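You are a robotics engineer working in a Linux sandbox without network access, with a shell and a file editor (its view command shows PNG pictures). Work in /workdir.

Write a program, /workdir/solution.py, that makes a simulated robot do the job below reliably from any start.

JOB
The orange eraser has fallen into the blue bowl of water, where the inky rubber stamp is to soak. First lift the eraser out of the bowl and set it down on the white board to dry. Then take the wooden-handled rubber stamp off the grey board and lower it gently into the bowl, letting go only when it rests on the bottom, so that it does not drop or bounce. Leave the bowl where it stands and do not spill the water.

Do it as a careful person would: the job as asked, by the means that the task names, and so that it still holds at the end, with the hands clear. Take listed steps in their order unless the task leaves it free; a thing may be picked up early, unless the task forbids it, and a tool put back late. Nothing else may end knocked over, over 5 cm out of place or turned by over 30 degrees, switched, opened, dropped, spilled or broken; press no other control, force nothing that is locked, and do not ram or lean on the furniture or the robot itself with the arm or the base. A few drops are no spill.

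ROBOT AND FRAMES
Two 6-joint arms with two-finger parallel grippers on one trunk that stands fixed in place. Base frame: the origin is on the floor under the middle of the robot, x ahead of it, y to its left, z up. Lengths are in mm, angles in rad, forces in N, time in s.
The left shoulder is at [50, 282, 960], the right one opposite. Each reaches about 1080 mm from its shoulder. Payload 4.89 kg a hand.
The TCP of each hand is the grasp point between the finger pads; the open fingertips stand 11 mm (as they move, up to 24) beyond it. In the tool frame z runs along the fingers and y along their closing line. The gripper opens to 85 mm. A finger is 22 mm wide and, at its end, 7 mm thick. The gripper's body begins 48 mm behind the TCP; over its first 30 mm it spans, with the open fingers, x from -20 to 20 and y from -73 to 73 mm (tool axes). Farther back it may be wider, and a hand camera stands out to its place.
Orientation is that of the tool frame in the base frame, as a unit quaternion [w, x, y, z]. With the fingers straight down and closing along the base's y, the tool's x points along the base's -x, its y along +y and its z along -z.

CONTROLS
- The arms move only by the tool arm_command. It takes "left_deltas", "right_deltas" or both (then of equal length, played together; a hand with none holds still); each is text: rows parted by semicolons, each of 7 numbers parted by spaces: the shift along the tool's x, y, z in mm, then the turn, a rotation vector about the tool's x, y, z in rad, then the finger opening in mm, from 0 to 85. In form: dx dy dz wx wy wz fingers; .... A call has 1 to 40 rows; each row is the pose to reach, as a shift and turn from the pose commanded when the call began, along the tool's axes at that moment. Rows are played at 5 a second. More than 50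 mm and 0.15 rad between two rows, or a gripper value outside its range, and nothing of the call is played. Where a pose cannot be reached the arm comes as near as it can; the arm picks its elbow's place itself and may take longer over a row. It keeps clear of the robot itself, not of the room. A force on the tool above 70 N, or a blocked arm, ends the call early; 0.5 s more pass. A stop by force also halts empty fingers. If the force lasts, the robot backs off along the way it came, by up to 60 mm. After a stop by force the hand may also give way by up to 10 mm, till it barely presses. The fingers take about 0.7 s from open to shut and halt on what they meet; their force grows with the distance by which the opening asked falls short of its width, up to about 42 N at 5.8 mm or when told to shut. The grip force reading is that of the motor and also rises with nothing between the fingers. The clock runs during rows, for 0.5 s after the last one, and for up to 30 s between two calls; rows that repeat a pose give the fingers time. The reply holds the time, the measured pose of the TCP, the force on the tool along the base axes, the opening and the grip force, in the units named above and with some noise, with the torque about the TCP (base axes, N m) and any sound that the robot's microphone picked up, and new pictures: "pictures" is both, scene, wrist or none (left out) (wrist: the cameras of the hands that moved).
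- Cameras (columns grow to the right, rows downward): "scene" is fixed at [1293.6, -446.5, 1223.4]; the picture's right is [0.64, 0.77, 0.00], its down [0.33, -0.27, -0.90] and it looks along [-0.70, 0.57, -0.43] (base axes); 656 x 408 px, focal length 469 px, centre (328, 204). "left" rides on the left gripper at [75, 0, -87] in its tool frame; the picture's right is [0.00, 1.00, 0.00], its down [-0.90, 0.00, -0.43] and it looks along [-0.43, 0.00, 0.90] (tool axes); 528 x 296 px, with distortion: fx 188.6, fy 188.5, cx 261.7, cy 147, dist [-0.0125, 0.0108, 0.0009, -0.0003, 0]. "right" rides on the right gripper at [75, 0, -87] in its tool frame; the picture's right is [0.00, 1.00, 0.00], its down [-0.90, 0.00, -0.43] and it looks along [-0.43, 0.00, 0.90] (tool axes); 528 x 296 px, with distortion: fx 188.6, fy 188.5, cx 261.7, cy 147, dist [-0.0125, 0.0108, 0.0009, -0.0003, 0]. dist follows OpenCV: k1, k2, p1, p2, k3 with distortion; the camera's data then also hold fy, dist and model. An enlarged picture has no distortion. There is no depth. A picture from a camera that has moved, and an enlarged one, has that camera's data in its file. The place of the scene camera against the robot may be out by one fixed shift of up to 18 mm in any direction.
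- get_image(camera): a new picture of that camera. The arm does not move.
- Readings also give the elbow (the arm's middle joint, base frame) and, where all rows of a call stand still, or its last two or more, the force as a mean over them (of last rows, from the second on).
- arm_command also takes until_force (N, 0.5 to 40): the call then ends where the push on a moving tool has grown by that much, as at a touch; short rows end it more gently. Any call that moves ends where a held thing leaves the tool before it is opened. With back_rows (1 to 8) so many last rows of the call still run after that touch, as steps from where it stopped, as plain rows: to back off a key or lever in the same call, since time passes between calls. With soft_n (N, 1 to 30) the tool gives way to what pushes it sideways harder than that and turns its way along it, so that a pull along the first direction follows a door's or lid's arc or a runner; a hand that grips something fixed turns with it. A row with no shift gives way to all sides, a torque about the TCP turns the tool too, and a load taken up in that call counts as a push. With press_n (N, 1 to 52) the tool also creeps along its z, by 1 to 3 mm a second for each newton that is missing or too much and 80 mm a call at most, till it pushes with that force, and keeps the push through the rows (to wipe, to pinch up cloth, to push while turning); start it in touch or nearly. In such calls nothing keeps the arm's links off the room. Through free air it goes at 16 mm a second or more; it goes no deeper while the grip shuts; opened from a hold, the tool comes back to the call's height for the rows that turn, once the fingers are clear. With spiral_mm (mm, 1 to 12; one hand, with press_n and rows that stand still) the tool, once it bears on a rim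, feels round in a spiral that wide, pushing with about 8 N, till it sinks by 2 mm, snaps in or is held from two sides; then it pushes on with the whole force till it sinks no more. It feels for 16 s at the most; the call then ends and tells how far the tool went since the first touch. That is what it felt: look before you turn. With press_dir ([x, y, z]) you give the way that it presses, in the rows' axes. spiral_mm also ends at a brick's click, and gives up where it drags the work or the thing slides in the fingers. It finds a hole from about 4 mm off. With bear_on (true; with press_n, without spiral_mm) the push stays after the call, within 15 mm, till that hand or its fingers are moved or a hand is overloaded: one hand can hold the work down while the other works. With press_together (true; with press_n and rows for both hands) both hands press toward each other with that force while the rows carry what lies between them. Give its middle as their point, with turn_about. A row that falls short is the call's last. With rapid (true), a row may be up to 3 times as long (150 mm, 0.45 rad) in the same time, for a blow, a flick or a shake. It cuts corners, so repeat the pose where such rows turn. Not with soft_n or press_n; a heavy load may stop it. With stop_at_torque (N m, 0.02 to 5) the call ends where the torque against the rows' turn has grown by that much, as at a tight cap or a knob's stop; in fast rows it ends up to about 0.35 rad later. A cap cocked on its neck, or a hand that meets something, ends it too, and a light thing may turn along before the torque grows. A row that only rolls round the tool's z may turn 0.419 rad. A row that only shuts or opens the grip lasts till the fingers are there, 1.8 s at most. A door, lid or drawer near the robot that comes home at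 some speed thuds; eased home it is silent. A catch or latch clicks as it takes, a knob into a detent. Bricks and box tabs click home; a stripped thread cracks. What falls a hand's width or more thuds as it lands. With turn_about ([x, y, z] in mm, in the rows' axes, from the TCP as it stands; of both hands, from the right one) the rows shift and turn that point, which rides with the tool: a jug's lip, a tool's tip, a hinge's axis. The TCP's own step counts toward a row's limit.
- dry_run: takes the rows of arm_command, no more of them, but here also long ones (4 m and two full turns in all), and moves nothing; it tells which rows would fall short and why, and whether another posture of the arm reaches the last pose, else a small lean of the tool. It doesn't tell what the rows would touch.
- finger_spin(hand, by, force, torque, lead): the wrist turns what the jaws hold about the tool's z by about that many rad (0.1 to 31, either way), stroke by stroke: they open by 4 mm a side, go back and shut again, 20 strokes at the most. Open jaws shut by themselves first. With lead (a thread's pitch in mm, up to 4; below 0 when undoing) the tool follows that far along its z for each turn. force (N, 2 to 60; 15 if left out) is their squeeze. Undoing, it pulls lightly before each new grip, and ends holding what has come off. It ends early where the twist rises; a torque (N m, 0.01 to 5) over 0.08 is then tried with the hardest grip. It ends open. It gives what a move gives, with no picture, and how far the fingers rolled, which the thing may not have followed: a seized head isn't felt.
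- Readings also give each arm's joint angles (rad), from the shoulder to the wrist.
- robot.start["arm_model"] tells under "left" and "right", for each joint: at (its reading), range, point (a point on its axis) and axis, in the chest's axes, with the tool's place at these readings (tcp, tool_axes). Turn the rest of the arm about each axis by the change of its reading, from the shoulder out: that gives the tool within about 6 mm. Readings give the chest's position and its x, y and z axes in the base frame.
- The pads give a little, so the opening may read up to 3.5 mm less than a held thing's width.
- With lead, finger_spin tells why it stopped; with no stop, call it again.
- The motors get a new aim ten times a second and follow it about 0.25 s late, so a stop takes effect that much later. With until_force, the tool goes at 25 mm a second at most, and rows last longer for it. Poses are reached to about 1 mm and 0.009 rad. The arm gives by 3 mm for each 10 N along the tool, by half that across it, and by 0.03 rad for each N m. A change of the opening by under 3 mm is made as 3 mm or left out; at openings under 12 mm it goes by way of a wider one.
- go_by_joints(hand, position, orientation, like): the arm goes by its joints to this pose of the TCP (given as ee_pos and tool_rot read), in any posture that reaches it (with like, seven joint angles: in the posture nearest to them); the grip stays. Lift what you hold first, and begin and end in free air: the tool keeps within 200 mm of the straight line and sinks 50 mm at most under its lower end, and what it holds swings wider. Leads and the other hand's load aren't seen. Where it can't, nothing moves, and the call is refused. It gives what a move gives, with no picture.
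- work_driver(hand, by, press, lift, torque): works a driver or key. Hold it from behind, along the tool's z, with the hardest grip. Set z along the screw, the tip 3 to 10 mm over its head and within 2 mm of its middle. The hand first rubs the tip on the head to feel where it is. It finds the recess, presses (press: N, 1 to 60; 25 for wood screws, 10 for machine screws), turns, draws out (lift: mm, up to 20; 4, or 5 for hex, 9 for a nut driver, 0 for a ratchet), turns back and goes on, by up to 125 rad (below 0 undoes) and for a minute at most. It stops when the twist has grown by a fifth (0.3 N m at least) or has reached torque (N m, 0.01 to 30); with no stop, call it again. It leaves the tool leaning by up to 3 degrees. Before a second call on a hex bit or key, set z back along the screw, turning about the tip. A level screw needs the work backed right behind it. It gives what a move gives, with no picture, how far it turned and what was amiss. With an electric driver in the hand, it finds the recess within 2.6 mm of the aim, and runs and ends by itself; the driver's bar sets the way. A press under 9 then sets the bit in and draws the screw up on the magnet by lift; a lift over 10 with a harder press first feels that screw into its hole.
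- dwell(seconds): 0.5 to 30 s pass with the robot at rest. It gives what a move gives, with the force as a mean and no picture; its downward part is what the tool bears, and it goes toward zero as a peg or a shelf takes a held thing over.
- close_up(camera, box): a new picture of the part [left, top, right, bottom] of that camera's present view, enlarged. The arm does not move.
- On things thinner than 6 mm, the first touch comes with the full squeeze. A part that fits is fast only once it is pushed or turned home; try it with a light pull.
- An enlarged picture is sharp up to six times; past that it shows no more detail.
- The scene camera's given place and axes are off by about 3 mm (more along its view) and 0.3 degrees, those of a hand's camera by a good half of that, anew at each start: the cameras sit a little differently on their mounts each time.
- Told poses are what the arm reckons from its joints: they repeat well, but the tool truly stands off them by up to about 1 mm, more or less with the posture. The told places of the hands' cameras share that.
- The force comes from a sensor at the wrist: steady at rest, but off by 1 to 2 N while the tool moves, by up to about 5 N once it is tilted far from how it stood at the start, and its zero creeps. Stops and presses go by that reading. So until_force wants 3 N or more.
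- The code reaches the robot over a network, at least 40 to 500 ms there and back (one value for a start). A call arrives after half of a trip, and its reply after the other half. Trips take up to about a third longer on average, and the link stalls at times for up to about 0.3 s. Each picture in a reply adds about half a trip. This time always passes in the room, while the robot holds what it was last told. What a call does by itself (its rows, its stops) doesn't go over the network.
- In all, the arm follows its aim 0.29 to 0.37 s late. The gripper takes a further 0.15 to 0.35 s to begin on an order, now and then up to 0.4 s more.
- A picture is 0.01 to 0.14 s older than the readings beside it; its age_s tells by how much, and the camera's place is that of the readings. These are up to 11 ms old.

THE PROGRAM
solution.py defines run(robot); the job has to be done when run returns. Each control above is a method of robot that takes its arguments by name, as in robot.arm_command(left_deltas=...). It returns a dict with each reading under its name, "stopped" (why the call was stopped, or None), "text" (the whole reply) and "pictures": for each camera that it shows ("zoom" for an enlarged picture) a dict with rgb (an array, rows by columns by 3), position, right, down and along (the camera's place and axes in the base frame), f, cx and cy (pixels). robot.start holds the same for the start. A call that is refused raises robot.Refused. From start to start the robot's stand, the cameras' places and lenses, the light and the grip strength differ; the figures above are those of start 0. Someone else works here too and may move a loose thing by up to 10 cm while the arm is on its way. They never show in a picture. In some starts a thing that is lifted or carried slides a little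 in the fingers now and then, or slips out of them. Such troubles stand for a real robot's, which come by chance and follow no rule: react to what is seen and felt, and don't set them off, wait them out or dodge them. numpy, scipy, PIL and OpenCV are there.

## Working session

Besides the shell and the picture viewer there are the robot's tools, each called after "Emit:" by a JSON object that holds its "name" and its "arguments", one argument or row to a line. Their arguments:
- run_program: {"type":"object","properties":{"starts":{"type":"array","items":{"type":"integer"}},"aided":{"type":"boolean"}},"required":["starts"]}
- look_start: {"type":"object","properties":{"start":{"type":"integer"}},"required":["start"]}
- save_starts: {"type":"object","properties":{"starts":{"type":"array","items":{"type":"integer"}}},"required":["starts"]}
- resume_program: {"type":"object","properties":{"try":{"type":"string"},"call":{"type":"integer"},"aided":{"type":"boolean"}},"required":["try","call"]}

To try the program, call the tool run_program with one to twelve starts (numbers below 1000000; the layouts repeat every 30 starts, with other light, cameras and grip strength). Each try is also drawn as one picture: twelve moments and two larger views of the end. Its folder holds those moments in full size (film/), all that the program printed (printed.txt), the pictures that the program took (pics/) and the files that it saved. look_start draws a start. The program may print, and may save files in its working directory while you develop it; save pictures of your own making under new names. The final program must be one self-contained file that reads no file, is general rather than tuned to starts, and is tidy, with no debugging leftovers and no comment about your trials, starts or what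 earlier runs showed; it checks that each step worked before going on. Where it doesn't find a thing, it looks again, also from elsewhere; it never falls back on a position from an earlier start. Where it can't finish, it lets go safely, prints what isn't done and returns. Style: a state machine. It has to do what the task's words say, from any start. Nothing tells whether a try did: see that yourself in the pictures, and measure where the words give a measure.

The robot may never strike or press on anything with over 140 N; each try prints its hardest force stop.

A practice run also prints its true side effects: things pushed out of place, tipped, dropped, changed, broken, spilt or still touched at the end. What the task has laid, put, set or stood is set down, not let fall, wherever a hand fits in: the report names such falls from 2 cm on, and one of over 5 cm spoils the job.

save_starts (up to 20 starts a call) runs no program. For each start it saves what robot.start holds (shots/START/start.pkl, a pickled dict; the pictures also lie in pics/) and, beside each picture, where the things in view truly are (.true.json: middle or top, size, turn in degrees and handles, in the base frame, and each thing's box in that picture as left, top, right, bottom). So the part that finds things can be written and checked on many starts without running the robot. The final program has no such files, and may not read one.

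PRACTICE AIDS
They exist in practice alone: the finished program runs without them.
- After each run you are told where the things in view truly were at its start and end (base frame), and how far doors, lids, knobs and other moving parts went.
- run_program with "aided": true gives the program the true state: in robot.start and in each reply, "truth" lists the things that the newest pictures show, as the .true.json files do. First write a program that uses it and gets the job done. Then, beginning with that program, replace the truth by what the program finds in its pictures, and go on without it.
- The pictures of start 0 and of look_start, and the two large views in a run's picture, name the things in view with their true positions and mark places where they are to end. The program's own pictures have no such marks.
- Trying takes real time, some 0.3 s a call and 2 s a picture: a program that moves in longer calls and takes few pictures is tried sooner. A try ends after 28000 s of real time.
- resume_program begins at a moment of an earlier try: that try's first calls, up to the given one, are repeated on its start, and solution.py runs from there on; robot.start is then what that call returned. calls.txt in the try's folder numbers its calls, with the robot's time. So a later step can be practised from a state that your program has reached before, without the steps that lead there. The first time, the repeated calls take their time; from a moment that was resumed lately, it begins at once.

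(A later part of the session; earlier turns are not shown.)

```bash
cd /workdir && wc -l main.py dbg_tail.py tp.py && sed -n 1,420p main.py
```

```text
 1054 main.py
   55 dbg_tail.py
   19 tp.py
 1128 total
"""Lift the eraser out of the bowl onto the white board, then stand the rubber stamp in the bowl.

Things are found with the hand cameras, by fitting their known shapes to the pictures. Heights are
confirmed by touch. A state machine (Worker) takes each of the two things through the same steps.
Lengths are in mm, angles in rad and forces in N; places are in the base frame unless said otherwise.
"""
import itertools
from collections import namedtuple

import cv2
import numpy as np
from scipy.optimize import least_squares
from scipy.spatial.transform import Rotation

# ---------------------------------------------------------------------------------------- geometry

UP = np.array([0.0, 0.0, 1.0])
FINGERS_DOWN = np.diag([-1.0, 1.0, -1.0])


class Pose(namedtuple("Pose", "pos rot")):
    """A rigid frame: its origin and its axes (the columns of rot)."""

    def apply(self, points):
        return np.asarray(points) @ self.rot.T + self.pos

    def inverse(self):
        return Pose(-self.rot.T @ self.pos, self.rot.T)

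    def then(self, local):
        return Pose(self.apply(local.pos), self.rot @ local.rot)

    def shifted(self, shift):
        return Pose(self.pos + shift, self.rot)


def turn(vector):
    return Rotation.from_rotvec(vector).as_matrix()


def unit(vector):
    return vector / np.linalg.norm(vector)


def apart(a, b):
    """Horizontal distance."""
    return np.linalg.norm((a - b)[..., :2], axis=-1)


def angle_between(rot_a, rot_b):
    return np.arccos(np.clip((np.trace(rot_a.T @ rot_b) - 1) / 2, -1, 1))


def tilt_of(pose):
    return np.arccos(np.clip(pose.rot[2, 2], -1, 1))


def tool_rot(yaw, pitch=0.0, roll=0.0):
    """Fingers down and leaning by pitch towards the heading yaw; they close across that heading."""
    return Rotation.from_euler("ZYX", [yaw, -pitch, roll]).as_matrix() @ FINGERS_DOWN


def tool_angles(rot):
    return Rotation.from_matrix(rot @ FINGERS_DOWN).as_euler("ZYX") * [1, -1, 1]


def ramp(value, low, high):
    return np.clip((value - low) / (high - low), 0, 1)


def corners(low, high):
    return np.array(list(itertools.product(*zip(low, high))), float)


def rings(profile, count):
    """Points on a surface of revolution given as (radius, height) pairs."""
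    angles = np.arange(count) * 2 * np.pi / count
    return np.array([[r * np.cos(a), r * np.sin(a), z] for r, z in profile for a in angles])


def plane(centre, reach, step, axes=np.eye(3)):
    """A square grid of points round centre, along the first two axes."""
    ticks = np.arange(-round(reach / step), round(reach / step) + 1) * step
    return centre + ticks[:, None, None] * axes[0] + ticks[None, :, None] * axes[1]


# ------------------------------------------------------------------------- the things and the hand

BOARD_SIZE = np.array([125.0, 85.0])
BOARD_THICKNESS = 2.0
RIM_RADIUS = 73.5
BOWL_HEIGHT = 68.0
BOWL_WALL = np.array([(33.5, 8), (41, 12.5), (48, 19), (55, 28), (61.5, 39), (68, 54), (72, 68)])
BOWL_FLOOR = BOWL_WALL[0, 1]
CLEAR_HEIGHT = 95.0  # above the table: higher than the bowl and the standing stamp


class Shape(namedtuple("Shape", "name body parts blanks centre size redness rests")):
    """A thing in its own frame.

    body: points on its outside. parts: its convex, warm-coloured pieces. blanks: (outward normal,
    corners) of faces on them that lack the colour. centre, size: a ball round the coloured pieces.
    redness: the range of its hue. rests: the turns (rotation vectors) in which it can lie on a plane.
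    """


# The origin is the middle of the orange sleeve; the bare end points along -x.
ERASER = Shape(
    name="eraser",
    body=corners((-42, -11, -6), (20, 11, 6)),
    parts=[corners((-19.5, -11.3, -6.2), (19.5, 11.3, 6.2))],
    blanks=[((end, 0, 0), corners((19.5 * end, -11.3, -6.2), (19.5 * end, 11.3, 6.2))) for end in (-1, 1)],
    centre=np.zeros(3), size=42, redness=(0.5, 0.85),
    rests=[(0, 0, 0), (np.pi / 2, 0, 0)])
ERASER_MIDDLE = np.array([-11.0, 0.0, 0.0])

# The origin is the middle of the knob, z runs from the rubber to the knob, the label faces +y.
KNOB = rings([(7.4, -27), (15.4, -6), (15.6, 1.5), (13, 8), (5, 15)], 14)
STAMP = Shape(
    name="stamp",
    body=np.vstack([KNOB, corners((-31, -16, -58), (31, 16, -45)), corners((-29, -14, -62), (29, 14, -58))]),
    parts=[corners((-30.6, -15.2, -57.5), (30.6, 15.2, -46.5)), rings([(9, -46.5), (7.4, -27)], 10), KNOB],
    blanks=[((0, 1, 0), corners((-24, 15.2, -57), (24, 15.2, -49.5)))],
    centre=np.array([0.0, 0.0, -27.0]), size=64, redness=(0.25, 0.52),
    rests=[(0, 0, 0), (np.pi / 2, 0, 0), (-np.pi / 2, 0, 0), (0, 1.92, 0)])
STAMP_FOOT = np.array([0.0, 0.0, -62.0])

PALM = ((-20, -40, -80), (20, 40, -58))
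BEHIND_FINGERS = [PALM, ((-42, -42, -290), (42, 42, -80)), ((40, -24, -125), (106, 24, -76))]


def fingertip(opening):
    """How far the fingertips stand beyond the TCP."""
    return np.sqrt(57.0 ** 2 - (opening / 2 - 5.5) ** 2) - 32.4


def finger_boxes(opening):
    """The two fingers as boxes (low corner, high corner) in the tool frame, the two tips first."""
    inner, tip = opening / 2, fingertip(opening)
    outline = [(0, inner + 7), (15, inner + 9), (38, inner + 14), (47, inner + 31), (tip + 74, max(inner + 31, 67))]
    boxes = []
    for front, back in zip((0, 15, 38, 45, 55, 65, 80), (15, 38, 45, 55, 65, 80, 115)):
        outer, half = np.interp(back, *zip(*outline)), 11 if back <= 38 else 14 if back <= 65 else 20
        boxes += [((-half, inner, tip - back), (half, outer, tip - front)),
                  ((-half, -outer, tip - back), (half, -inner, tip - front))]
    return boxes


def box_points(boxes):
    return np.vstack([corners(*box) for box in boxes])


# ------------------------------------------------------------------------------------------ vision

class View:
    """A hand camera's picture, as layers that can be read at points of the room."""

    def __init__(self, picture, tool, opening):
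        self.origin = np.asarray(picture["position"], float)
        self.axes = np.array([picture[name] for name in ("right", "down", "along")], float)
        self.focal = np.array([picture["f"], picture.get("fy", picture["f"])])
        self.centre = np.array([picture["cx"], picture["cy"]])
        self.dist = picture.get("dist", np.zeros(5))
        rgb = cv2.GaussianBlur(picture["rgb"].astype(np.float32), (0, 0), 0.7) + 4
        self.seen = self.beside_hand(rgb.shape[:2], tool, opening)
        low = rgb.min(axis=2)
        cloth, white = np.percentile(low[self.seen > 0], [22, 97])
        warm, red = np.log(rgb[..., 0] / rgb[..., 2]), np.log(rgb[..., 0] / rgb[..., 1])
        neutral = (self.seen > 0) & (low > 2 * cloth) & (rgb.max(axis=2) < 254) & (abs(warm - 0.1) < 0.3)
        if neutral.any():  # take out the colour cast
            warm, red = warm - np.median(warm[neutral]), red - np.median(red[neutral])
        lit = ramp(rgb[..., 0] / cloth, 0.9, 1.2)
        self.level = np.log(low / white)
        self.pale = ramp(low / cloth, 1.5, 2.1) * ramp(-abs(warm), -0.4, -0.25) * ramp(red, -0.22, -0.12)
        self.coloured = ramp(warm * lit, 0.2, 0.32)
        self.redness = self.coloured * red / np.maximum(warm, 0.2)

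    def beside_hand(self, shape, tool, opening):
        """1 where the camera's own hand does not hide the room."""
        seen = np.ones(shape, np.uint8)
        for box in finger_boxes(opening) + [PALM]:
            outline = self.pixels(tool.apply(corners(*box)), distort=False).astype(np.int32)
            cv2.fillConvexPoly(seen, cv2.convexHull(outline), 0)
        return cv2.erode(seen, np.ones((7, 7))).astype(np.float32)

    def pixels(self, points, distort=True):
        local = (points - self.origin) @ self.axes.T
        flat = np.clip(local[..., :2] / np.maximum(local[..., 2:], 1), -9, 9)
        if distort:
            k1, k2, p1, p2, k3 = self.dist
            x, y = flat[..., 0], flat[..., 1]
            r2 = np.minimum(x * x + y * y, 4)
            gain = 1 + r2 * (k1 + r2 * (k2 + r2 * k3))
            flat = np.stack([x * gain + 2 * p1 * x * y + p2 * (r2 + 2 * x * x),
                             y * gain + 2 * p2 * x * y + p1 * (r2 + 2 * y * y)], axis=-1)
        return flat * self.focal + self.centre

    def read(self, points, *layers):
        """The named layers at a 2D array of points; 0 outside the picture."""
        where = self.pixels(points).astype(np.float32)
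        return [cv2.remap(getattr(self, name).astype(np.float32), where, None, cv2.INTER_LINEAR)
                for name in layers]


def mean_under(kernel, values, seen, least):
    """Mean of the seen values under a sliding kernel; NaN where too little of it is seen."""
    kernel = (kernel / kernel.sum()).astype(np.float32)
    share = cv2.filter2D(seen, -1, kernel, borderType=cv2.BORDER_CONSTANT)
    total = cv2.filter2D(values * seen, -1, kernel, borderType=cv2.BORDER_CONSTANT)
    return np.where(share > least, total / np.maximum(share, least), np.nan)


def peak(score):
    score = np.nan_to_num(score, nan=-1)
    index = np.unravel_index(score.argmax(), score.shape)
    return score[index], index


def find_bowl(views, near, reach, heights):
    """The middle of the bowl's rim: a pale disc of the right size with a darker surround."""
    radius = np.linalg.norm(plane(np.zeros(3), 88, 4), axis=2) - RIM_RADIUS
    best, rim = 0.45, None
    for height in heights:
        grid = plane(np.array([near[0], near[1], height]), reach + 90, 4)
        scores = []
        for view in views:
            pale, seen = view.read(grid, "pale", "seen")
            scores.append(mean_under((radius > -14) & (radius < -3), pale, seen, 0.55)
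                          - mean_under((radius > 3) & (radius < 12), pale, seen, 0.5))
        score, index = peak(np.mean(scores, axis=0))
        if score > best:
            best, rim = score, grid[index]
    return None if rim is None else fit_rim(views, rim)


def fit_rim(views, rim):
    """Fit the rim's circle to the edges where the pale inside ends."""

    def misfit(middle):
        hits = eyes + (edges - eyes) * ((middle[2] - eyes[:, 2]) / (edges[:, 2] - eyes[:, 2]))[:, None]
        return np.linalg.norm(hits - middle, axis=1) - RIM_RADIUS

    spokes = rings([(1, 0)], 120)
    for width in (14, 6, 3):
        points = rim + spokes[:, None] * (RIM_RADIUS + np.linspace(-width, width, 61))[None, :, None]
        eyes, edges = [], []
        for view in views:
            level, seen = view.read(points, "level", "seen")
            smooth = cv2.GaussianBlur(np.exp(level), (0, 0), 8 / width, sigmaY=0.1)
            index = np.gradient(smooth, axis=1).argmin(axis=1)
            good = (seen.min(axis=1) > 0.9) & (np.ptp(level, axis=1) > 0.4) & (index > 1) & (index < 59)
            edges.append(points[good, index[good]])
            eyes.append(np.tile(view.origin, (good.sum(), 1)))
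        eyes, edges = np.vstack(eyes), np.vstack(edges)
        if len(edges) < 45:
            return None
        rim = least_squares(misfit, rim, loss="cauchy", f_scale=width / 6).x
    return rim if (abs(misfit(rim)) < 1.5).sum() >= 40 else None


def find_board(views, near, reach):
    """The white board's top: a bright rectangle of the right size with a dark surround."""
    grid = plane(near, reach + 80, 2.5)
    offsets = plane(np.zeros(3), 90, 2.5)
    best, board = 0.6, None
    for view in views:
        pale, level, seen = view.read(grid, "pale", "level", "seen")
        white = pale * ramp(level, -0.55, -0.3)
        for yaw in np.radians(np.arange(0, 180, 6)):
            rot = turn(yaw * UP)
            outside = (abs(offsets @ rot)[..., :2] - BOARD_SIZE / 2).max(axis=2)
            score, index = peak(mean_under((outside > -14) & (outside < -2), white, seen, 0.6)
                                - mean_under((outside > 2) & (outside < 9), pale, seen, 0.55))
            if score > best:
                best, board = score, Pose(grid[index], rot)
    return board


class Patch:
    """The warm-coloured pixels of a view round a point, in mm across the line of sight."""

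    def __init__(self, view, centre, reach):
        self.origin = view.origin
        self.distance = np.linalg.norm(centre - view.origin)
        sight = unit(centre - view.origin)
        across = unit(np.cross(view.axes[1], sight))
        self.axes = np.array([across, np.cross(sight, across), sight])
        layers = view.read(plane(centre, reach, 0.75, self.axes), "coloured", "redness", "seen")
        mask, redness, seen = [cv2.GaussianBlur(layer, (0, 0), 1.7)[::3, ::3] for layer in layers]
        seen = seen > 0.8
        self.blobs = cv2.connectedComponents((mask > 0.5).astype(np.uint8))[1][seen]
        self.points = plane(np.zeros(3), reach, 0.75)[::3, ::3, :2][seen].astype(np.float32)
        self.mask, self.redness = mask[seen], redness[seen]

    def outside(self, points):
        """Signed distance of the patch's points from the outline of a convex body."""
        local = (points - self.origin) @ self.axes.T
        hull = cv2.convexHull((local[:, :2] * self.distance / local[:, 2:]).astype(np.float32))[:, 0]
        sides = np.roll(hull, -1, axis=0) - hull
        normals = sides[:, ::-1] * np.float32([1, -1]) / (np.linalg.norm(sides, axis=1, keepdims=True) + 1e-6)
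        return (normals @ self.points.T - (normals * hull).sum(axis=1, keepdims=True)).max(axis=0)

    def cover(self, shape, pose, blur=0.8):
        """How far the coloured silhouette of a shape covers each point, from 0 to 1."""

        def within(bodies):
            distance = np.min([self.outside(pose.apply(body)) for body in bodies], axis=0)
            return 0.5 - 0.5 * np.tanh(distance / (2 * blur))

        cover = within(shape.parts)
        for normal, face in shape.blanks:
            facing = (pose.rot @ normal) @ unit(self.origin - pose.apply(face[0]))
            if facing > 0.02:
                cover -= ramp(facing, 0.02, 0.2) * within([face])
        return np.maximum(cover, 0)

    def overlap(self, shape, pose):
        """Overlap of the silhouette with the blobs that it meets, from 0 to 1; 0 if their hue is wrong."""
        cover = self.cover(shape, pose) > 0.5
        blobs = np.isin(self.blobs, self.blobs[cover]) & (self.blobs > 0)
        both = cover & blobs
        if both.sum() < 30:
            return 0.0
        redness = np.median(self.redness[both] / self.mask[both])
        return both.sum() / (cover | blobs).sum() if shape.redness[0] < redness < shape.redness[1] else 0.0


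# How firmly a fit is tied to its start: three shifts, then three turns, along the base axes.
RESTING = np.array([0, 0, 3, 5, 5, 0.0])
UNTILTED = np.array([0.1, 0.1, 0.3, 5, 5, 0.02])
FREE = np.array([0.02, 0.02, 0.1, 0.1, 0.1, 0.02])

Fit = namedtuple("Fit", "pose overlap")


def fit_shape(patches, shape, start, stiffness):
    """Shift and turn a shape until its silhouettes match the patches (damped Gauss-Newton)."""

    def posed(change):
        return Pose(start.pos + change[:3], turn(change[3:] / 30) @ start.rot)

    def misfit(change):
        pose = posed(change)
        return np.concatenate([patch.cover(shape, pose, blur) - patch.mask for patch in patches]
                              + [change * stiffness])

    change = np.zeros(6)
    for blur in (2.0, 0.8):
        damping, now = 0.05, misfit(change)
        for _ in range(15):
            slopes = np.array([misfit(change + nudge) - now for nudge in 0.1 * np.eye(6)]) / 0.1
            step = -np.linalg.solve(slopes @ slopes.T + damping * np.eye(6), slopes @ now)
            trial = misfit(change + step)
            if trial @ trial < now @ now:
                change, now = change + step, trial
            else:
                damping *= 8
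            if abs(step).max() < 0.1 * blur:
                break
    pose = posed(change)
    return Fit(pose, np.mean([patch.overlap(shape, pose) for patch in patches]))


def best_fit(patches, shape, starts, stiffness, count):
    """The best of the fits from the count most promising starts."""
    starts = sorted(starts, key=lambda start: sum(((patch.cover(shape, start, 2.0) - patch.mask) ** 2).sum()
                                                  for patch in patches))
    fits = [fit_shape(patches, shape, start, stiffness) for start in starts[:count]]
    return max(fits, key=lambda fit: fit.overlap)


def refit(view, shape, pose, stiffness):
    """Follow a thing from where it was believed to be."""
    return fit_shape([Patch(view, pose.apply(shape.centre), shape.size)], shape, pose, stiffness)


def find_blobs(view, near, reach):
    """Middles of the thing-sized warm blobs on the level of near, the nearest first."""
    grid = plane(near, reach + 50, 2)
    coloured, seen = view.read(grid, "coloured", "seen")
    _, _, stats, middles = cv2.connectedComponentsWithStats((coloured * seen > 0.5).astype(np.uint8))
    blobs = [grid[round(row), round(column)] for (column, row), area
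             in zip(middles[1:], 4 * stats[1:, cv2.CC_STAT_AREA]) if 250 < area < 7000]
    return sorted((blob for blob in blobs if apart(blob, near) < reach), key=lambda blob: apart(blob, near))


def fit_blob(views, shape, blob, room):
    """The pose of a thing that shows as this blob in the first view: lying flat, else leaning."""
    sight = (blob - views[0].origin) / (blob[2] - views[0].origin[2])

    def placed(rot):
        """The shape in this attitude on the line of sight, touching the ground."""
        middle = blob
        for _ in range(3):
            body = middle + (shape.body - shape.centre) @ rot.T
            middle = middle + sight * (room.ground(body) - body[:, 2]).max() * 0.9
        return Pose(middle - rot @ shape.centre, rot)

    def starts(turns):
        return [placed(turn(yaw * UP) @ turn(lean)) for lean in turns for yaw in np.radians(range(0, 360, 20))]

    resting = starts(shape.rests)
    patches = [Patch(view, resting[0].apply(shape.centre), shape.size) for view in views]
    fit = best_fit(patches, shape, resting, RESTING, 6)
    if len(views) > 1 and 0 < fit.overlap < 0.9:
        leans = [np.multiply(axis, angle) for axis in ((1, 0, 0), (-1, 0, 0), (0, 1, 0)) for angle in (0.5, 1.0)]
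        leaning = best_fit(patches, shape, [fit.pose] + resting + starts(leans), FREE, 10)
        if leaning.overlap > fit.overlap + 0.06:
            return leaning
    return fit


def find_thing(views, shape, near, reach, room):
    """The best match for the eraser or the stamp round a place, or None."""
    best = Fit(None, 0.68)
    for blob in find_blobs(views[0], np.array([near[0], near[1], room.table + 22]), reach)[:12]:
        fit = fit_blob(views, shape, blob, room)
        if fit.overlap > best.overlap:
            best = fit
        if best.overlap > 0.85:
```

```bash
cd /workdir && sed -n 420,1100p main.py
```

```text
        if best.overlap > 0.85:
            break
    return None if best.pose is None else best


def bare_end_back(view, pose, room):
    """The eraser's pose turned so that its bare end, which the sleeve's outline leaves open, is at -x."""
    options = [pose, Pose(pose.pos, pose.rot @ turn(np.pi * UP))]
    if room.in_bowl(pose.pos):
        return min(options, key=lambda option: apart(option.apply(ERASER_MIDDLE), room.rim))
    end = plane(np.array([-31.0, 0.0, 0.0]), 4, 2)
    return max(options, key=lambda option: view.read(option.apply(end) + 5 * UP, "level")[0].mean())


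# ---------------------------------------------------------------------------------------- the room

class Room:
    """What is known of the table and the things on it."""

    def __init__(self):
        self.rim = None
        self.board = None
        self.things = {}

    @property
    def table(self):
        return self.rim[2] - BOWL_HEIGHT

    @property
    def bowl_floor(self):
        return self.rim + (BOWL_FLOOR - BOWL_HEIGHT) * UP

    def in_bowl(self, point):
        """Whether a point lies in the bowl or over it, rather than beside it or under its side."""
        radius = apart(point, self.rim)
        wall = np.interp(radius, *BOWL_WALL.T)
        return (radius < RIM_RADIUS) & (point[..., 2] - self.table > np.minimum(wall - 8, 0.6 * wall))

    def ground(self, points):
        """Height of what lies under the points of one body: the bowl's inside, or the table."""
        if self.in_bowl(points.mean(axis=0)):
            return self.table + np.interp(apart(points, self.rim), *BOWL_WALL.T)
        return np.full(len(points), self.table + BOARD_THICKNESS)

    def obstacles(self, handled):
        """Points on the bowl and on the thing that is not being handled."""
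        others = [pose.apply(shape.body) for shape in (ERASER, STAMP) if shape is not handled
                  for pose in [self.things.get(shape.name)] if pose is not None]
        return np.vstack([rings(BOWL_WALL + [1.5, 0], 48) + self.rim - BOWL_HEIGHT * UP] + others)

    def clearance(self, tool, opening, obstacles):
        """The least distance of the hand, fingertips aside, from the obstacles and the table."""
        boxes = np.array(finger_boxes(opening)[2:] + BEHIND_FINGERS, float)
        local = tool.inverse().apply(obstacles)[:, None]
        gaps = np.maximum(np.maximum(boxes[:, 0] - local, local - boxes[:, 1]), 0)
        lowest = tool.apply(box_points(BEHIND_FINGERS))[:, 2].min()
        return min(np.linalg.norm(gaps, axis=2).min(), lowest - self.table - 15)

    def rise_to_clear(self, tool, opening, held=None):
        """How far a hand, with the points of what it holds (tool frame), must rise to pass over all."""
        points = box_points(finger_boxes(opening)[:2] + BEHIND_FINGERS)
        rise = self.table + CLEAR_HEIGHT - tool.apply(points)[:, 2].min()
        if held is not None:
            rise = max(rise - 10, self.rim[2] + 17 - tool.apply(held)[:, 2].min())
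        return max(rise, 0.0)


# --------------------------------------------------------------------------------------- the hands

class Trouble(Exception):
    """A step did not go as planned."""


class Hand:
    """One arm with its gripper and camera."""

    def __init__(self, robot, side):
        self.robot, self.side, self.reply = robot, side, robot.start
        self.opening = 85.0
        model = robot.start["arm_model"][side]
        joints = np.array(model["point"]) + robot.start["chest position"]
        across, tcp = np.array(model["axis"][1]), np.array(model["tcp"]) + robot.start["chest position"]
        links = np.diff(joints[[1, 3, 4]], axis=0)
        self.base = joints[0]
        self.arm_length = np.linalg.norm(links - np.outer(links @ across, across), axis=1).sum()
        self.side_offset = (joints[6] - joints[0]) @ across
        self.wrist_length = abs((joints[6] - joints[5]) @ model["axis"][5])
        self.tool_length = abs((tcp - joints[5]) @ model["axis"][6])
        self.outward = np.sign(self.base[1])
        self.parking = Pose(self.base + [490, -70 * self.outward, 140], tool_rot(0))

    @property
    def tool(self):
        w, x, y, z = self.reply[self.side + "_tool_rot"]
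        return Pose(np.array(self.reply[self.side + "_ee_pos"]), Rotation.from_quat([x, y, z, w]).as_matrix())

    @property
    def width(self):
        return self.reply[self.side + "_grip_width"]

    def heading(self, point):
        """The direction of the arm's plane when the wrist is at this point."""
        x, y = (point - self.base)[:2]
        return np.arctan2(y, x) - np.arcsin(np.clip(self.side_offset / np.hypot(x, y), -1, 1))

    def can_reach(self, tool, spare):
        """Whether the arm gets there with some length to spare and the wrist within its range."""
        wrist = tool.pos - self.tool_length * tool.rot[:, 2]
        heading = self.heading(wrist)
        cos, sin = np.cos(heading), np.sin(heading)
        x, y, z = tool.rot[:, 2]
        link = unit(np.array([-z * cos, -z * sin, x * cos + y * sin]))
        end = wrist - self.wrist_length * link - self.base
        stretch = np.hypot(end[0] * cos + end[1] * sin, end[2])
        return stretch < self.arm_length - spare and tool.rot[:, 0] @ link < 0.95 and z < -0.55

    def angles(self, tool):
        """Yaw, pitch and roll, the yaw counted from the arm's heading so that the wrist never wraps."""
        angles, heading = tool_angles(tool.rot), self.heading(tool.pos)
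        angles[0] = heading + (angles[0] - heading + np.pi) % (2 * np.pi) - np.pi
        return angles

    def command(self, rows, **options):
        text = "; ".join(" ".join(f"{value:.4f}" for value in row) for row in rows)
        try:
            self.reply = self.robot.arm_command(**{self.side + "_deltas": text}, **options)
        except self.robot.Refused as refusal:
            raise Trouble(f"a move was refused: {refusal}") from None
        return self.reply["stopped"]

    def follow(self, poses, **options):
        """Pass through one pose a row; tells why the move ended early, if it did."""
        for first in range(0, len(poses), 40):
            here = self.tool.inverse()
            steps = [here.then(pose) for pose in poses[first:first + 40]]
            stopped = self.command([[*step.pos, *Rotation.from_matrix(step.rot).as_rotvec(), self.opening]
                                    for step in steps], **options)
            if stopped:
                return stopped
        return None

    def move(self, goal, speed=140.0):
        """Go smoothly to a pose through free air."""
        start = self.tool
        first, last = self.angles(start), self.angles(goal)
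        count = int(max(np.linalg.norm(goal.pos - start.pos) * 5 / speed, abs(last - first).sum() / 0.085)) + 2
        shares = np.arange(1, count + 1) / count
        stopped = self.follow([Pose(start.pos + share * (goal.pos - start.pos),
                                    tool_rot(*(first + share * (last - first))))
                               for share in shares ** 2 * (3 - 2 * shares)])
        if stopped:
            raise Trouble(stopped)
        if np.linalg.norm(self.tool.pos - goal.pos) > 8:
            raise Trouble("the arm fell short of its goal")

    def feel(self, goal, speed, force):
        """Go straight and slowly to a pose; tells whether something stopped the hand on the way."""
        start = self.tool.pos
        count = int(np.linalg.norm(goal.pos - start) * 5 / speed) + 1
        poses = [Pose(start + (goal.pos - start) * (row + 1) / count, goal.rot) for row in range(count)]
        return self.follow(poses, until_force=force) is not None

    def grip(self, opening, rows=1):
        """Drive the fingers to an opening, in so many steps."""
        steps = np.linspace(self.width, opening, rows + 1)[1:].clip(0, 85)
        self.opening = opening
        self.command([[0] * 6 + [step] for step in steps])

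    def support(self):
        """The upward force on the tool at rest."""
        self.reply = self.robot.dwell(seconds=0.6)
        return self.reply[self.side + "_contact_force"][2]

    def look(self):
        picture = self.robot.get_image(camera=self.side)["pictures"][self.side]
        return View(picture, self.tool, self.width)

    def viewpoint(self, point, sideways=0.0, distance=180.0):
        """The most upright pose from which the camera sees a point clear of the fingers, or None."""
        for pitch in np.arange(0.1, 0.75, 0.05):
            rot = tool_rot(self.heading(point), pitch)
            tool = Pose(point - rot @ [28, sideways, distance], rot)
            if self.can_reach(tool, 15):
                return tool
        return None


# ---------------------------------------------------------------------------------------- planning

# width: of the thing between the pads. depth: how far the fingertips are to pass the gripped point.
Grasp = namedtuple("Grasp", "cost point rot width depth")
Plan = namedtuple("Plan", "hand hover tool opening width targets final")
LEANS = sorted(np.arange(-0.9, 0.91, 0.05), key=abs)


def eraser_grasps(pose):
    """Across the eraser, near its middle, or, if nothing else fits, end to end."""
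    along = np.arctan2(pose.rot[1, 0], pose.rot[0, 0])
    for yaw, penalty, slides in ((0, 0, (0, -7, 7)), (np.pi, 0, (0, -7, 7)),
                                 (np.pi / 2, 0.5, (0,)), (-np.pi / 2, 0.5, (0,))):
        width = np.ptp(pose.apply(ERASER.body) @ tool_rot(along + yaw)[:, 1])
        for pitch, roll in itertools.product(LEANS, (0, -0.05, 0.05, -0.1, 0.1)):
            rot = tool_rot(along + yaw, pitch, roll)
            for slide in slides:
                yield Grasp(penalty + pitch ** 2 + 6 * roll ** 2 + 0.003 * abs(slide),
                            pose.apply(ERASER_MIDDLE + [slide, 0, 0]), rot, width, 12)


def stamp_grasps(pose):
    """By the knob, with the pads parallel to the stamp's axis."""
    axis = pose.rot[:, 2]
    towards = np.arctan2(axis[1], axis[0])
    yaws = np.radians(range(0, 360, 10)) if tilt_of(pose) < 0.12 else (towards, towards + np.pi)
    for yaw, pitch in itertools.product(yaws, LEANS):
        rot = tool_rot(yaw, pitch)
        yield Grasp(pitch ** 2 + 2 * (1 + rot[:, 2] @ axis), pose.pos, rot, 31, 22)


def on_board(room, pose):
    """Poses of the eraser in the middle of the board, on the face that is now its lowest."""
    length = unit(pose.rot[:, 0] * [1, 1, 0])
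    level = Rotation.align_vectors([length], [pose.rot[:, 0]])[0].as_matrix() @ pose.rot
    height = -(ERASER.body @ level.T)[:, 2].min()
    for yaw in np.radians(range(0, 360, 15)):
        rot = turn(yaw * UP) @ level
        crosswise = abs(rot[:, 0] @ room.board.rot[:, 1])
        yield crosswise, Pose(room.board.pos + height * UP - rot @ ERASER_MIDDLE, rot)


def in_bowl(room, pose):
    """Poses of the stamp upright in the middle of the bowl."""
    upright = Rotation.align_vectors([UP], [pose.rot[:, 2]])[0].as_matrix() @ pose.rot
    for yaw in np.radians(range(0, 360, 10)):
        yield 0.0, Pose(room.bowl_floor - STAMP_FOOT, turn(yaw * UP) @ upright)


def lying_at(spot, hand):
    """Poses of the fallen stamp at a free spot, turned so that the hand can come from the knob's end."""

    def targets(room, pose):
        for yaw in np.radians(range(0, 360, 10)):
            rot = turn(yaw * UP) @ pose.rot
            heading = hand.heading(spot)
            away = rot[:2, 2] @ [np.cos(heading), np.sin(heading)] / np.linalg.norm(rot[:2, 2])
            if away < -0.4:
                body = (STAMP.body - STAMP.centre) @ rot.T
                height = room.table + BOARD_THICKNESS - body[:, 2].min()
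                yield 2 * abs(away + 0.75), Pose(np.array([spot[0], spot[1], height]) - rot @ STAMP.centre, rot)

    return targets


def plan_put(room, hand, shape, tool, pose, targets, opening, spare):
    """The tool pose that brings a thing, now at pose with the tool at tool, to its handiest target."""
    hold = pose.inverse().then(tool)
    held = hold.inverse().apply(shape.body)
    options = [(penalty, target.then(hold)) for penalty, target in targets(room, pose)]
    options.sort(key=lambda option: option[0] + 0.2 * angle_between(option[1].rot, tool.rot))
    for _, put in options:
        if (hand.can_reach(put, spare)
                and hand.can_reach(put.shifted(room.rise_to_clear(put, opening, held) * UP), spare)
                and room.clearance(put, opening, room.obstacles(shape)) > spare / 3):
            return put
    return None


def plan_pick(room, hand, shape, grasps, targets, final, margin):
    """The best grasp that this hand can make, and from which it can go on to a target, or None."""
    pose, obstacles = room.things[shape.name], room.obstacles(shape)

    def cost(grasp):
        wrist_turn = hand.angles(Pose(grasp.point, grasp.rot))[0] - hand.heading(grasp.point)
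        return grasp.cost + 0.02 * wrist_turn ** 2

    for grasp in sorted(grasps(pose), key=cost):
        opening = min(grasp.width + (22 if shape is STAMP else 16), 85)
        along = grasp.rot[:, 2]
        tool = Pose(grasp.point + (grasp.depth - fingertip(opening)) * along, grasp.rot)
        tips = box_points(finger_boxes(opening)[:2])
        backed = 0
        while backed < 20 and (tool.apply(tips)[:, 2] - room.ground(tool.apply(tips))).min() < (shape is STAMP) * 4:
            tool, backed = tool.shifted(-along), backed + 1
        if grasp.depth - backed < (4 if shape is STAMP else -3) or not hand.can_reach(tool, 16):
            continue
        rise = room.rise_to_clear(tool, opening, tool.inverse().apply(pose.apply(shape.body)))
        for way_out in (UP, along / along[2]):
            hover = tool.shifted(rise * way_out)
            if (hand.can_reach(hover, 16)
                    and all(room.clearance(tool.shifted(share * rise * way_out), opening, obstacles) > margin
                            for share in (0, 0.25, 0.5, 0.75))):
                if plan_put(room, hand, shape, tool, pose, targets, opening, 16) is not None:
                    return cost(grasp), Plan(hand, hover, tool, opening, grasp.width, targets, final)
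                break
    return None


# ----------------------------------------------------------------------------------- state machine

Job = namedtuple("Job", "shape grasps targets text")
JOBS = [Job(ERASER, eraser_grasps, on_board, "the eraser is not set down on the white board"),
        Job(STAMP, stamp_grasps, in_bowl, "the stamp is not standing in the bowl")]
MOST_TROUBLES = 14
MOST_STEPS = 200


class Worker:
    """Each state is a method that does one step, checks it and returns the next state."""

    def __init__(self, robot):
        self.hands = [Hand(robot, "left"), Hand(robot, "right")]
        self.hand = None
        self.room = Room()
        self.job = JOBS[0]
        self.set_down = set()  # names of the things that this robot has put in their places
        self.free_spot = None  # where the stamp stood
        self.plan = None
        self.hold = None  # pose of the held thing in the tool frame
        self.put = None
        self.surveys = 0
        self.troubles = 0

    def run(self):
        state = self.survey
        for _ in range(MOST_STEPS):
            try:
                state = state()
            except Trouble as trouble:
                print(f"{self.job.shape.name}, {state.__name__}: {trouble}")
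                self.troubles += 1
                state = self.recover
            if state is None:
                print("Done: the eraser lies on the white board and the stamp stands in the bowl.")
                return
            if self.troubles > MOST_TROUBLES:
                break
        self.give_up()

    # helpers

    @property
    def thing(self):
        return self.room.things[self.job.shape.name]

    @property
    def held(self):
        return None if self.hold is None else self.hold.apply(self.job.shape.body)

    def rise(self, hand):
        """Take a hand straight up until it is over everything."""
        if self.room.rim is not None:
            rise = self.room.rise_to_clear(hand.tool, hand.width, self.held)
            if rise > 3:
                hand.move(hand.tool.shifted(rise * UP), 45)

    def park(self, hand):
        if np.linalg.norm(hand.tool.pos - hand.parking.pos) > 20:
            self.rise(hand)
            hand.move(hand.parking)

    def use(self, hand):
        """Work with this hand, the other one out of the way."""
        for other in self.hands:
            if other is not hand:
                self.park(other)
        self.hand = hand

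    def look_from(self, point, sideways=0.0, distance=180.0):
        tool = self.hand.viewpoint(np.array([point[0], point[1], self.room.table + 15]), sideways, distance)
        if tool is None:
            raise Trouble("no place to look from is within reach")
        self.hand.move(tool, 140 if self.hold is None else 70)
        return self.hand.look()

    def see_bowl(self, view):
        """Update the bowl from a view; tells whether it shows."""
        rim = find_bowl([view], self.room.rim, 120, [self.room.rim[2]])
        if rim is None or abs(rim[2] - self.room.rim[2]) > 15:
            return False
        self.room.rim = rim
        return True

    def see_board(self, view):
        """Update the white board from a view; tells whether it shows."""
        board = find_board([view], self.room.board.pos, 120)
        self.room.board = board or self.room.board
        return board is not None

    def see_target(self, view):
        return self.see_board(view) if self.job.shape is ERASER else self.see_bowl(view)

    def see_held_stamp(self, view):
        """Update how the stamp sits in the fingers."""
        tool = self.hand.tool
        expected = tool.then(self.hold)
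        fit, tilted = refit(view, STAMP, expected, UNTILTED), refit(view, STAMP, expected, FREE)
        if tilted.overlap > fit.overlap + 0.04:
            fit = tilted
        if fit.overlap > 0.6:
            self.hold = tool.inverse().then(fit.pose)

    def check_held(self):
        least = 8 if self.job.shape is ERASER else 12
        if not least < self.hand.width < self.plan.width + 8:
            raise Trouble("the fingers do not hold it")

    def in_place(self):
        """Whether the job's thing is where it belongs."""
        if self.job.shape is STAMP:
            off = self.thing.apply(STAMP_FOOT) - self.room.bowl_floor
            return np.linalg.norm(off[:2]) < 12 and off[2] < 8 and tilt_of(self.thing) < 0.25
        sleeve = self.room.board.inverse().apply(self.thing.apply(ERASER.parts[0]))
        return (abs(sleeve[:, :2]) < BOARD_SIZE / 2).all() and sleeve[:, 2].max() < 30

    # states

    def survey(self):
        """Look over the table with both hands, each time from elsewhere, and find all the things."""
        ahead, aside = [(0, 0), (-70, 110), (-70, -110), (-160, 0), (50, 0)][self.surveys % 5]
        self.surveys += 1
        views = []
        for hand in sorted(self.hands, key=lambda hand: -aside * hand.outward):
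            self.rise(hand)
            hand.opening = 85.0
            hand.move(Pose(hand.base + [680 + ahead, aside - 240 * hand.outward, 100], tool_rot(0, 0.25)))
            views.append(hand.look())
        front = np.mean([hand.tool.pos for hand in self.hands], axis=0) + [100, 0, 0]
        room = self.room
        rim = find_bowl(views, front, 420, front[2] - np.arange(100, 420, 15))
        if rim is None:
            raise Trouble("the bowl is not to be seen")
        room.rim = rim
        room.board = find_board(views, rim + (BOARD_THICKNESS - BOWL_HEIGHT) * UP, 420) or room.board
        for shape in (ERASER, STAMP):
            fits = [fit for fit in (find_thing([view], shape, rim, 450, room) for view in views) if fit]
            if fits:
                room.things[shape.name] = max(fits, key=lambda fit: fit.overlap).pose
        room.things.setdefault(ERASER.name, Pose(room.bowl_floor, np.eye(3)))
        if room.board is None or STAMP.name not in room.things:
            raise Trouble("the white board or the stamp is not to be seen")
        return self.find

    def find(self):
        """Look closely, from two sides, at the job's thing; go on to the next job if it is in place."""
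        shape, room, near = self.job.shape, self.room, self.thing.apply(self.job.shape.centre)
        between = near + (room.board.pos if shape is ERASER else room.rim) + [0, 40 if shape is STAMP else -40, 0]
        self.use(min(self.hands, key=lambda hand: apart(between / 2, hand.base)))
        for sides, distance in (((-50, 50), 180), ((110, 0), 230), ((-110, 0), 230)):
            views = [self.look_from(near, sideways, distance) for sideways in sides]
            if apart(near, room.rim) < 160:
                any(self.see_bowl(view) for view in views)
            fit = find_thing(views, shape, near, distance, room)
            if fit:
                break
        else:
            print(f"{shape.name}: not where it was last seen")
            self.troubles += 1
            return self.survey
        room.things[shape.name] = bare_end_back(views[0], fit.pose, room) if shape is ERASER else fit.pose
        if shape.name in self.set_down:
            if any(self.see_target(view) for view in views) and self.in_place():
                return self.next_job
            self.set_down.remove(shape.name)
        if shape is STAMP and self.free_spot is None:
            self.free_spot = self.thing.apply(STAMP_FOOT)
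        return self.choose_grasp

    def choose_grasp(self):
        """Plan the pick and the put; a stamp that lies the wrong way round is first laid down anew."""
        job, room = self.job, self.room
        fallen = job.shape is STAMP and tilt_of(self.thing) > 0.8
        for final, margin in itertools.product((True, False) if fallen else (True,), (9, 4)):
            plans = [plan_pick(room, hand, job.shape, job.grasps,
                               job.targets if final else lying_at(self.free_spot, hand), final, margin)
                     for hand in self.hands]
            if any(plans):
                self.plan = min(filter(None, plans), key=lambda plan: plan[0] - 0.1 * (plan[1].hand is self.hand))[1]
                return self.approach
        raise Trouble("no grasp is within reach")

    def approach(self):
        """Come down round the thing with open fingers, checking on the way that it has not moved."""
        plan, shape = self.plan, self.job.shape
        hand, tool = plan.hand, plan.tool
        self.use(hand)
        hand.opening = plan.opening
        hand.move(plan.hover)
        view = hand.look()
        fit = refit(view, shape, self.thing, RESTING)
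        shift = (fit.pose.pos - self.thing.pos) * [1, 1, 0]
        if fit.overlap < 0.55 or np.linalg.norm(shift) > 7 or angle_between(fit.pose.rot, self.thing.rot) > 0.25:
            raise Trouble("it has moved")
        way_out = (plan.hover.pos - tool.pos) / (plan.hover.pos - tool.pos)[2]
        touched = hand.feel(tool.shifted(10 * way_out), 20, 4)
        if shape is ERASER:  # thin: the fingertips go right down to the ground, and back to leave room to close
            touched = touched or hand.feel(tool.shifted(-10 * way_out), 5, 3)
        else:
            touched = touched or hand.feel(tool, 8, 3)
        if hand.tool.pos[2] > tool.pos[2] + 8:
            raise Trouble("the fingers met something on the way down")
        if touched:
            closing = fingertip(plan.width) - fingertip(plan.opening)
            hand.move(hand.tool.shifted((closing + 0.5) * way_out))
        return self.grasp

    def grasp(self):
        hand, shape = self.hand, self.job.shape
        if shape is STAMP:
            fit = refit(hand.look(), shape, self.thing, RESTING)
            if fit.overlap < 0.45 or apart(fit.pose.pos, self.thing.pos) > 9:
                raise Trouble("it has moved")
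        hand.grip(max(self.plan.width - 4, 0), 4)
        hand.grip(0)
        self.check_held()
        self.hold = hand.tool.inverse().then(self.thing)
        return self.lift

    def lift(self):
        self.hand.move(self.plan.hover, 35)
        self.check_held()
        return self.carry

    def aim(self):
        """Plan the put from the way that the thing is now held."""
        tool = self.hand.tool
        self.put = plan_put(self.room, self.hand, self.job.shape, tool, tool.then(self.hold),
                            self.plan.targets, self.plan.opening, 6)
        if self.put is None:
            raise Trouble("its place is out of reach")

    def carry(self):
        """Bring the thing over its place, and look there, until the two agree."""
        hand, room = self.hand, self.room
        self.rise(hand)
        for _ in range(5):
            self.aim()
            above = self.put.shifted(room.rise_to_clear(self.put, hand.width, self.held) * UP)
            hand.move(above, 70)
            self.check_held()
            view = hand.look()
            if self.job.shape is STAMP:
                self.see_held_stamp(view)
            if self.plan.final and not self.see_target(view):
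                target = room.board.pos if self.job.shape is ERASER else room.rim
                if not any(self.see_target(self.look_from(target, sideways, 230)) for sideways in (0, 90, -90)):
                    raise Trouble("its place is not to be seen")
                continue
            self.aim()
            if apart(self.put.pos, hand.tool.pos) < 8 and angle_between(self.put.rot, hand.tool.rot) < 0.1:
                return self.lower
        raise Trouble("it does not come to rest over its place")

    def lower(self):
        """Lower the thing until the ground bears it."""
        hand = self.hand
        hand.move(Pose(self.put.pos + (hand.tool.pos - self.put.pos)[2] * UP, self.put.rot), 40)
        blocked = hand.feel(self.put.shifted(24 * UP), 20, 4)
        self.check_held()
        if not blocked and self.job.shape is STAMP:
            view = hand.look()
            self.see_held_stamp(view)
            if self.plan.final:
                self.see_bowl(view)
            self.aim()
            if apart(self.put.pos, hand.tool.pos) > 10 or angle_between(self.put.rot, hand.tool.rot) > 0.15:
                raise Trouble("it is no longer over its place")
            hand.move(self.put.shifted(20 * UP), 20)
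        free = hand.support()
        for _ in range(3):
            if not hand.feel(self.put.shifted(-14 * UP), 5, 3):
                self.check_held()
                raise Trouble("it met no ground")
            self.check_held()
            hand.follow([hand.tool.shifted(-depth * UP) for depth in (0.5, 1.0)])
            if hand.support() > free + 1.5:
                break
        else:
            raise Trouble("the ground does not bear it")
        self.check_held()
        if hand.tool.pos[2] > self.put.pos[2] + (9 if self.job.shape is STAMP and self.plan.final else 22):
            raise Trouble("it rests on something too high")
        return self.release

    def release(self):
        hand, name = self.hand, self.job.shape.name
        self.room.things[name] = hand.tool.then(self.hold)
        self.hold = None
        hand.grip(self.plan.opening, 6)
        if self.plan.final:
            self.set_down.add(name)
        self.rise(hand)
        return self.find

    def next_job(self):
        if self.job is JOBS[0] and STAMP.name not in self.set_down:
            self.job = JOBS[1]
            return self.find
        for hand in self.hands:
            self.park(hand)
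        return None

    def recover(self):
        """Carry on with a thing that is still held; else back away and look for it again."""
        hand = self.hand
        if hand is None:
            return self.survey
        if self.hold is not None:
            hand.support()
            if hand.width > 8:
                return self.carry
            self.room.things[self.job.shape.name] = hand.tool.then(self.hold)
            self.hold = None
        elif hand.opening == 0:
            hand.grip(self.plan.opening, 3)
        self.rise(hand)
        return self.find

    def give_up(self):
        """Set down what is held where it came from, clear the hands and say what is not done."""
        try:
            if self.hold is not None:
                self.rise(self.hand)
                self.hand.move(self.plan.hover, 70)
                self.hand.feel(self.plan.tool.shifted(-10 * UP), 8, 3)
                self.hold = None
                self.hand.grip(self.plan.opening, 6)
            for hand in self.hands:
                self.park(hand)
        except Trouble as trouble:
            print(f"The hands could not be cleared: {trouble}")
        for job in JOBS[JOBS.index(self.job):]:
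            print(f"Not done: {job.text}.")


def run(robot):
    Worker(robot).run()
```

```bash
cd /workdir && cat dbg_tail.py tp.py; ls; ls runs
```

```text
# ---- practice-only logging
import pickle as _pk, time as _tm
_LOG=[]
def _log(*a):
    _LOG.append(' '.join(str(np.round(x,2).tolist()) if isinstance(x,(np.ndarray,np.floating,float)) else str(x) for x in a))
    open('log.txt','w').write('\n'.join(_LOG)+'\n')
def _ang(p): return np.round(np.degrees(Rotation.from_matrix(p.rot).as_euler('ZYX')),1).tolist()
def _ps(p): return None if p is None else f'{np.round(p.pos,1).tolist()} {_ang(p)}'
def _wrap(obj,name,fn):
    old=getattr(obj,name) if not isinstance(obj,dict) else obj[name]
    def new(*a,**k):
        t=_tm.process_time(); r=old(*a,**k); fn(r,_tm.process_time()-t,*a,**k); return r
    new.__name__=name
    if isinstance(obj,dict): obj[name]=new
    else: setattr(obj,name,new)
_TR={}
def _cmd(r,t,h,rows,**o):
    y=h.reply; s=h.side
    _log('   cmd',y['time'],s,len(rows),y[s+'_ee_pos'],np.degrees(tool_angles(h.tool.rot)).round(0),'F',y[s+'_contact_force'],'w',y[s+'_grip_width'],o,(y['stopped'] or '')[:110],[(k,v) for k,v in y.items() if 'sound' in k or 'mic' in k])
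_VIEWS=[]
def _look(self):
    r=self.robot.get_image(camera=self.side); pic=r['pictures'][self.side]
    _VIEWS.append((pic,tuple(self.tool),self.width,_STATE[0]))
    for t in r.get('truth',[]):
        if 'centre' in t and any(k in t['name'] for k in ('bowl','stamp','mount','eraser')):
            v=(t['centre'],t.get('yaw'),t.get('tilt'))
            if _TR.get(t['name'])!=v: _TR[t['name']]=v; _log('      TRUE',t['name'],v)
    _log('   view',len(_VIEWS)-1)
    return View(pic,self.tool,self.width)
Hand.look=_look
_STATE=['']
_wrap(Hand,'command',_cmd)
_wrap(Hand,'support',lambda r,t,h:_log('   support',r,h.reply.get(h.side+'_mean force'),h.width))
_G=globals()
_wrap(_G,'find_bowl',lambda r,t,*a:_log('   bowl',r,round(t,1)))
_wrap(_G,'find_board',lambda r,t,*a:_log('   board',_ps(r),round(t,1)))
_wrap(_G,'fit_blob',lambda r,t,v,s,*a:r.overlap>0.4 and _log('     blob',s.name,_ps(r.pose),r.overlap,round(t,1)))
_wrap(_G,'find_thing',lambda r,t,v,s,*a:_log('   thing',s.name,r and _ps(r.pose),r and r.overlap,round(t,1)))
_wrap(_G,'refit',lambda r,t,v,s,p,st:_log('   refit',s.name,st[3],_ps(r.pose),r.overlap,'from',_ps(p)))
_wrap(_G,'plan_pick',lambda r,t,room,h,*a:_log('   plan',h.side,r and (round(r[0],3),r[1].tool.pos.round(1).tolist(),np.degrees(tool_angles(r[1].tool.rot)).round(0).tolist(),round(r[1].width),r[1].final),round(t,1)))
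def _state(name):
    old=getattr(Worker,name)
    def new(self):
        _STATE[0]=name; _log('STATE',name,self.job.shape.name)
        try: return old(self)
        except Trouble as e: _log('TROUBLE',e); raise
    new.__name__=name; setattr(Worker,name,new)
for _n in 'survey find choose_grasp approach grasp lift carry lower release next_job recover give_up'.split(): _state(_n)
_run=run
def run(robot):
    _LOG.clear(); _VIEWS.clear(); _TR.clear()
    try: _run(robot)
    finally: _pk.dump(_VIEWS,open('views.pkl','wb'))
from main import *
import pickle,time
class R: start=pickle.load(open('shots/2/start.pkl','rb'))
hands=[Hand(R,'left'),Hand(R,'right')]
def room_at(x,y):
    room=Room(); room.rim=np.array([x,y,828.]); room.board=Pose(np.array([x,y-200,762.]),turn(np.pi/2*UP))
    room.things={'eraser':Pose(np.array([x,y+11,774.]),turn(np.pi/2*UP)),'stamp':Pose(np.array([x,y+220,824.]),turn(np.pi/2*UP))}
    return room
if __name__=='__main__':
  print(vars(hands[0]).keys(),hands[0].arm_length,hands[0].side_offset,hands[1].side_offset,hands[0].wrist_length,hands[0].tool_length)
  for x,y in ((845,50),(795,-50),(895,0),(845,0),(845,-50),(945,0)):
    room=room_at(x,y)
    for job in JOBS:
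        for h in hands:
          for m in (9,4):
            t=time.time(); r=plan_pick(room,h,job.shape,job.grasps,job.targets,True,m)
            print(x,y,job.shape.name,h.side,m,r and (round(r[0],3),r[1].tool.pos.round(1).tolist(),np.degrees(tool_angles(r[1].tool.rot)).round(0).tolist(),r[1].hover.pos.round(1).tolist(),round(room.clearance(r[1].tool,r[1].opening,room.obstacles(job.shape)),1)),round(time.time()-t,1))
            if r: break
        room.things['eraser']=Pose(np.array([x,y-190,768.]),turn(np.pi/2*UP))
aided_v1.py
dbg_tail.py
geo.py
main.py
mont.py
pics
runs
shots
show.py
solution.py
start0
t1.py
t2.py
t3.py
tp.py
vision.py
002_start0
003_start2
004_start0
004_start1
004_start3
004_start4
004_start5
004_start6
004_start7
004_start8
005_start2
```

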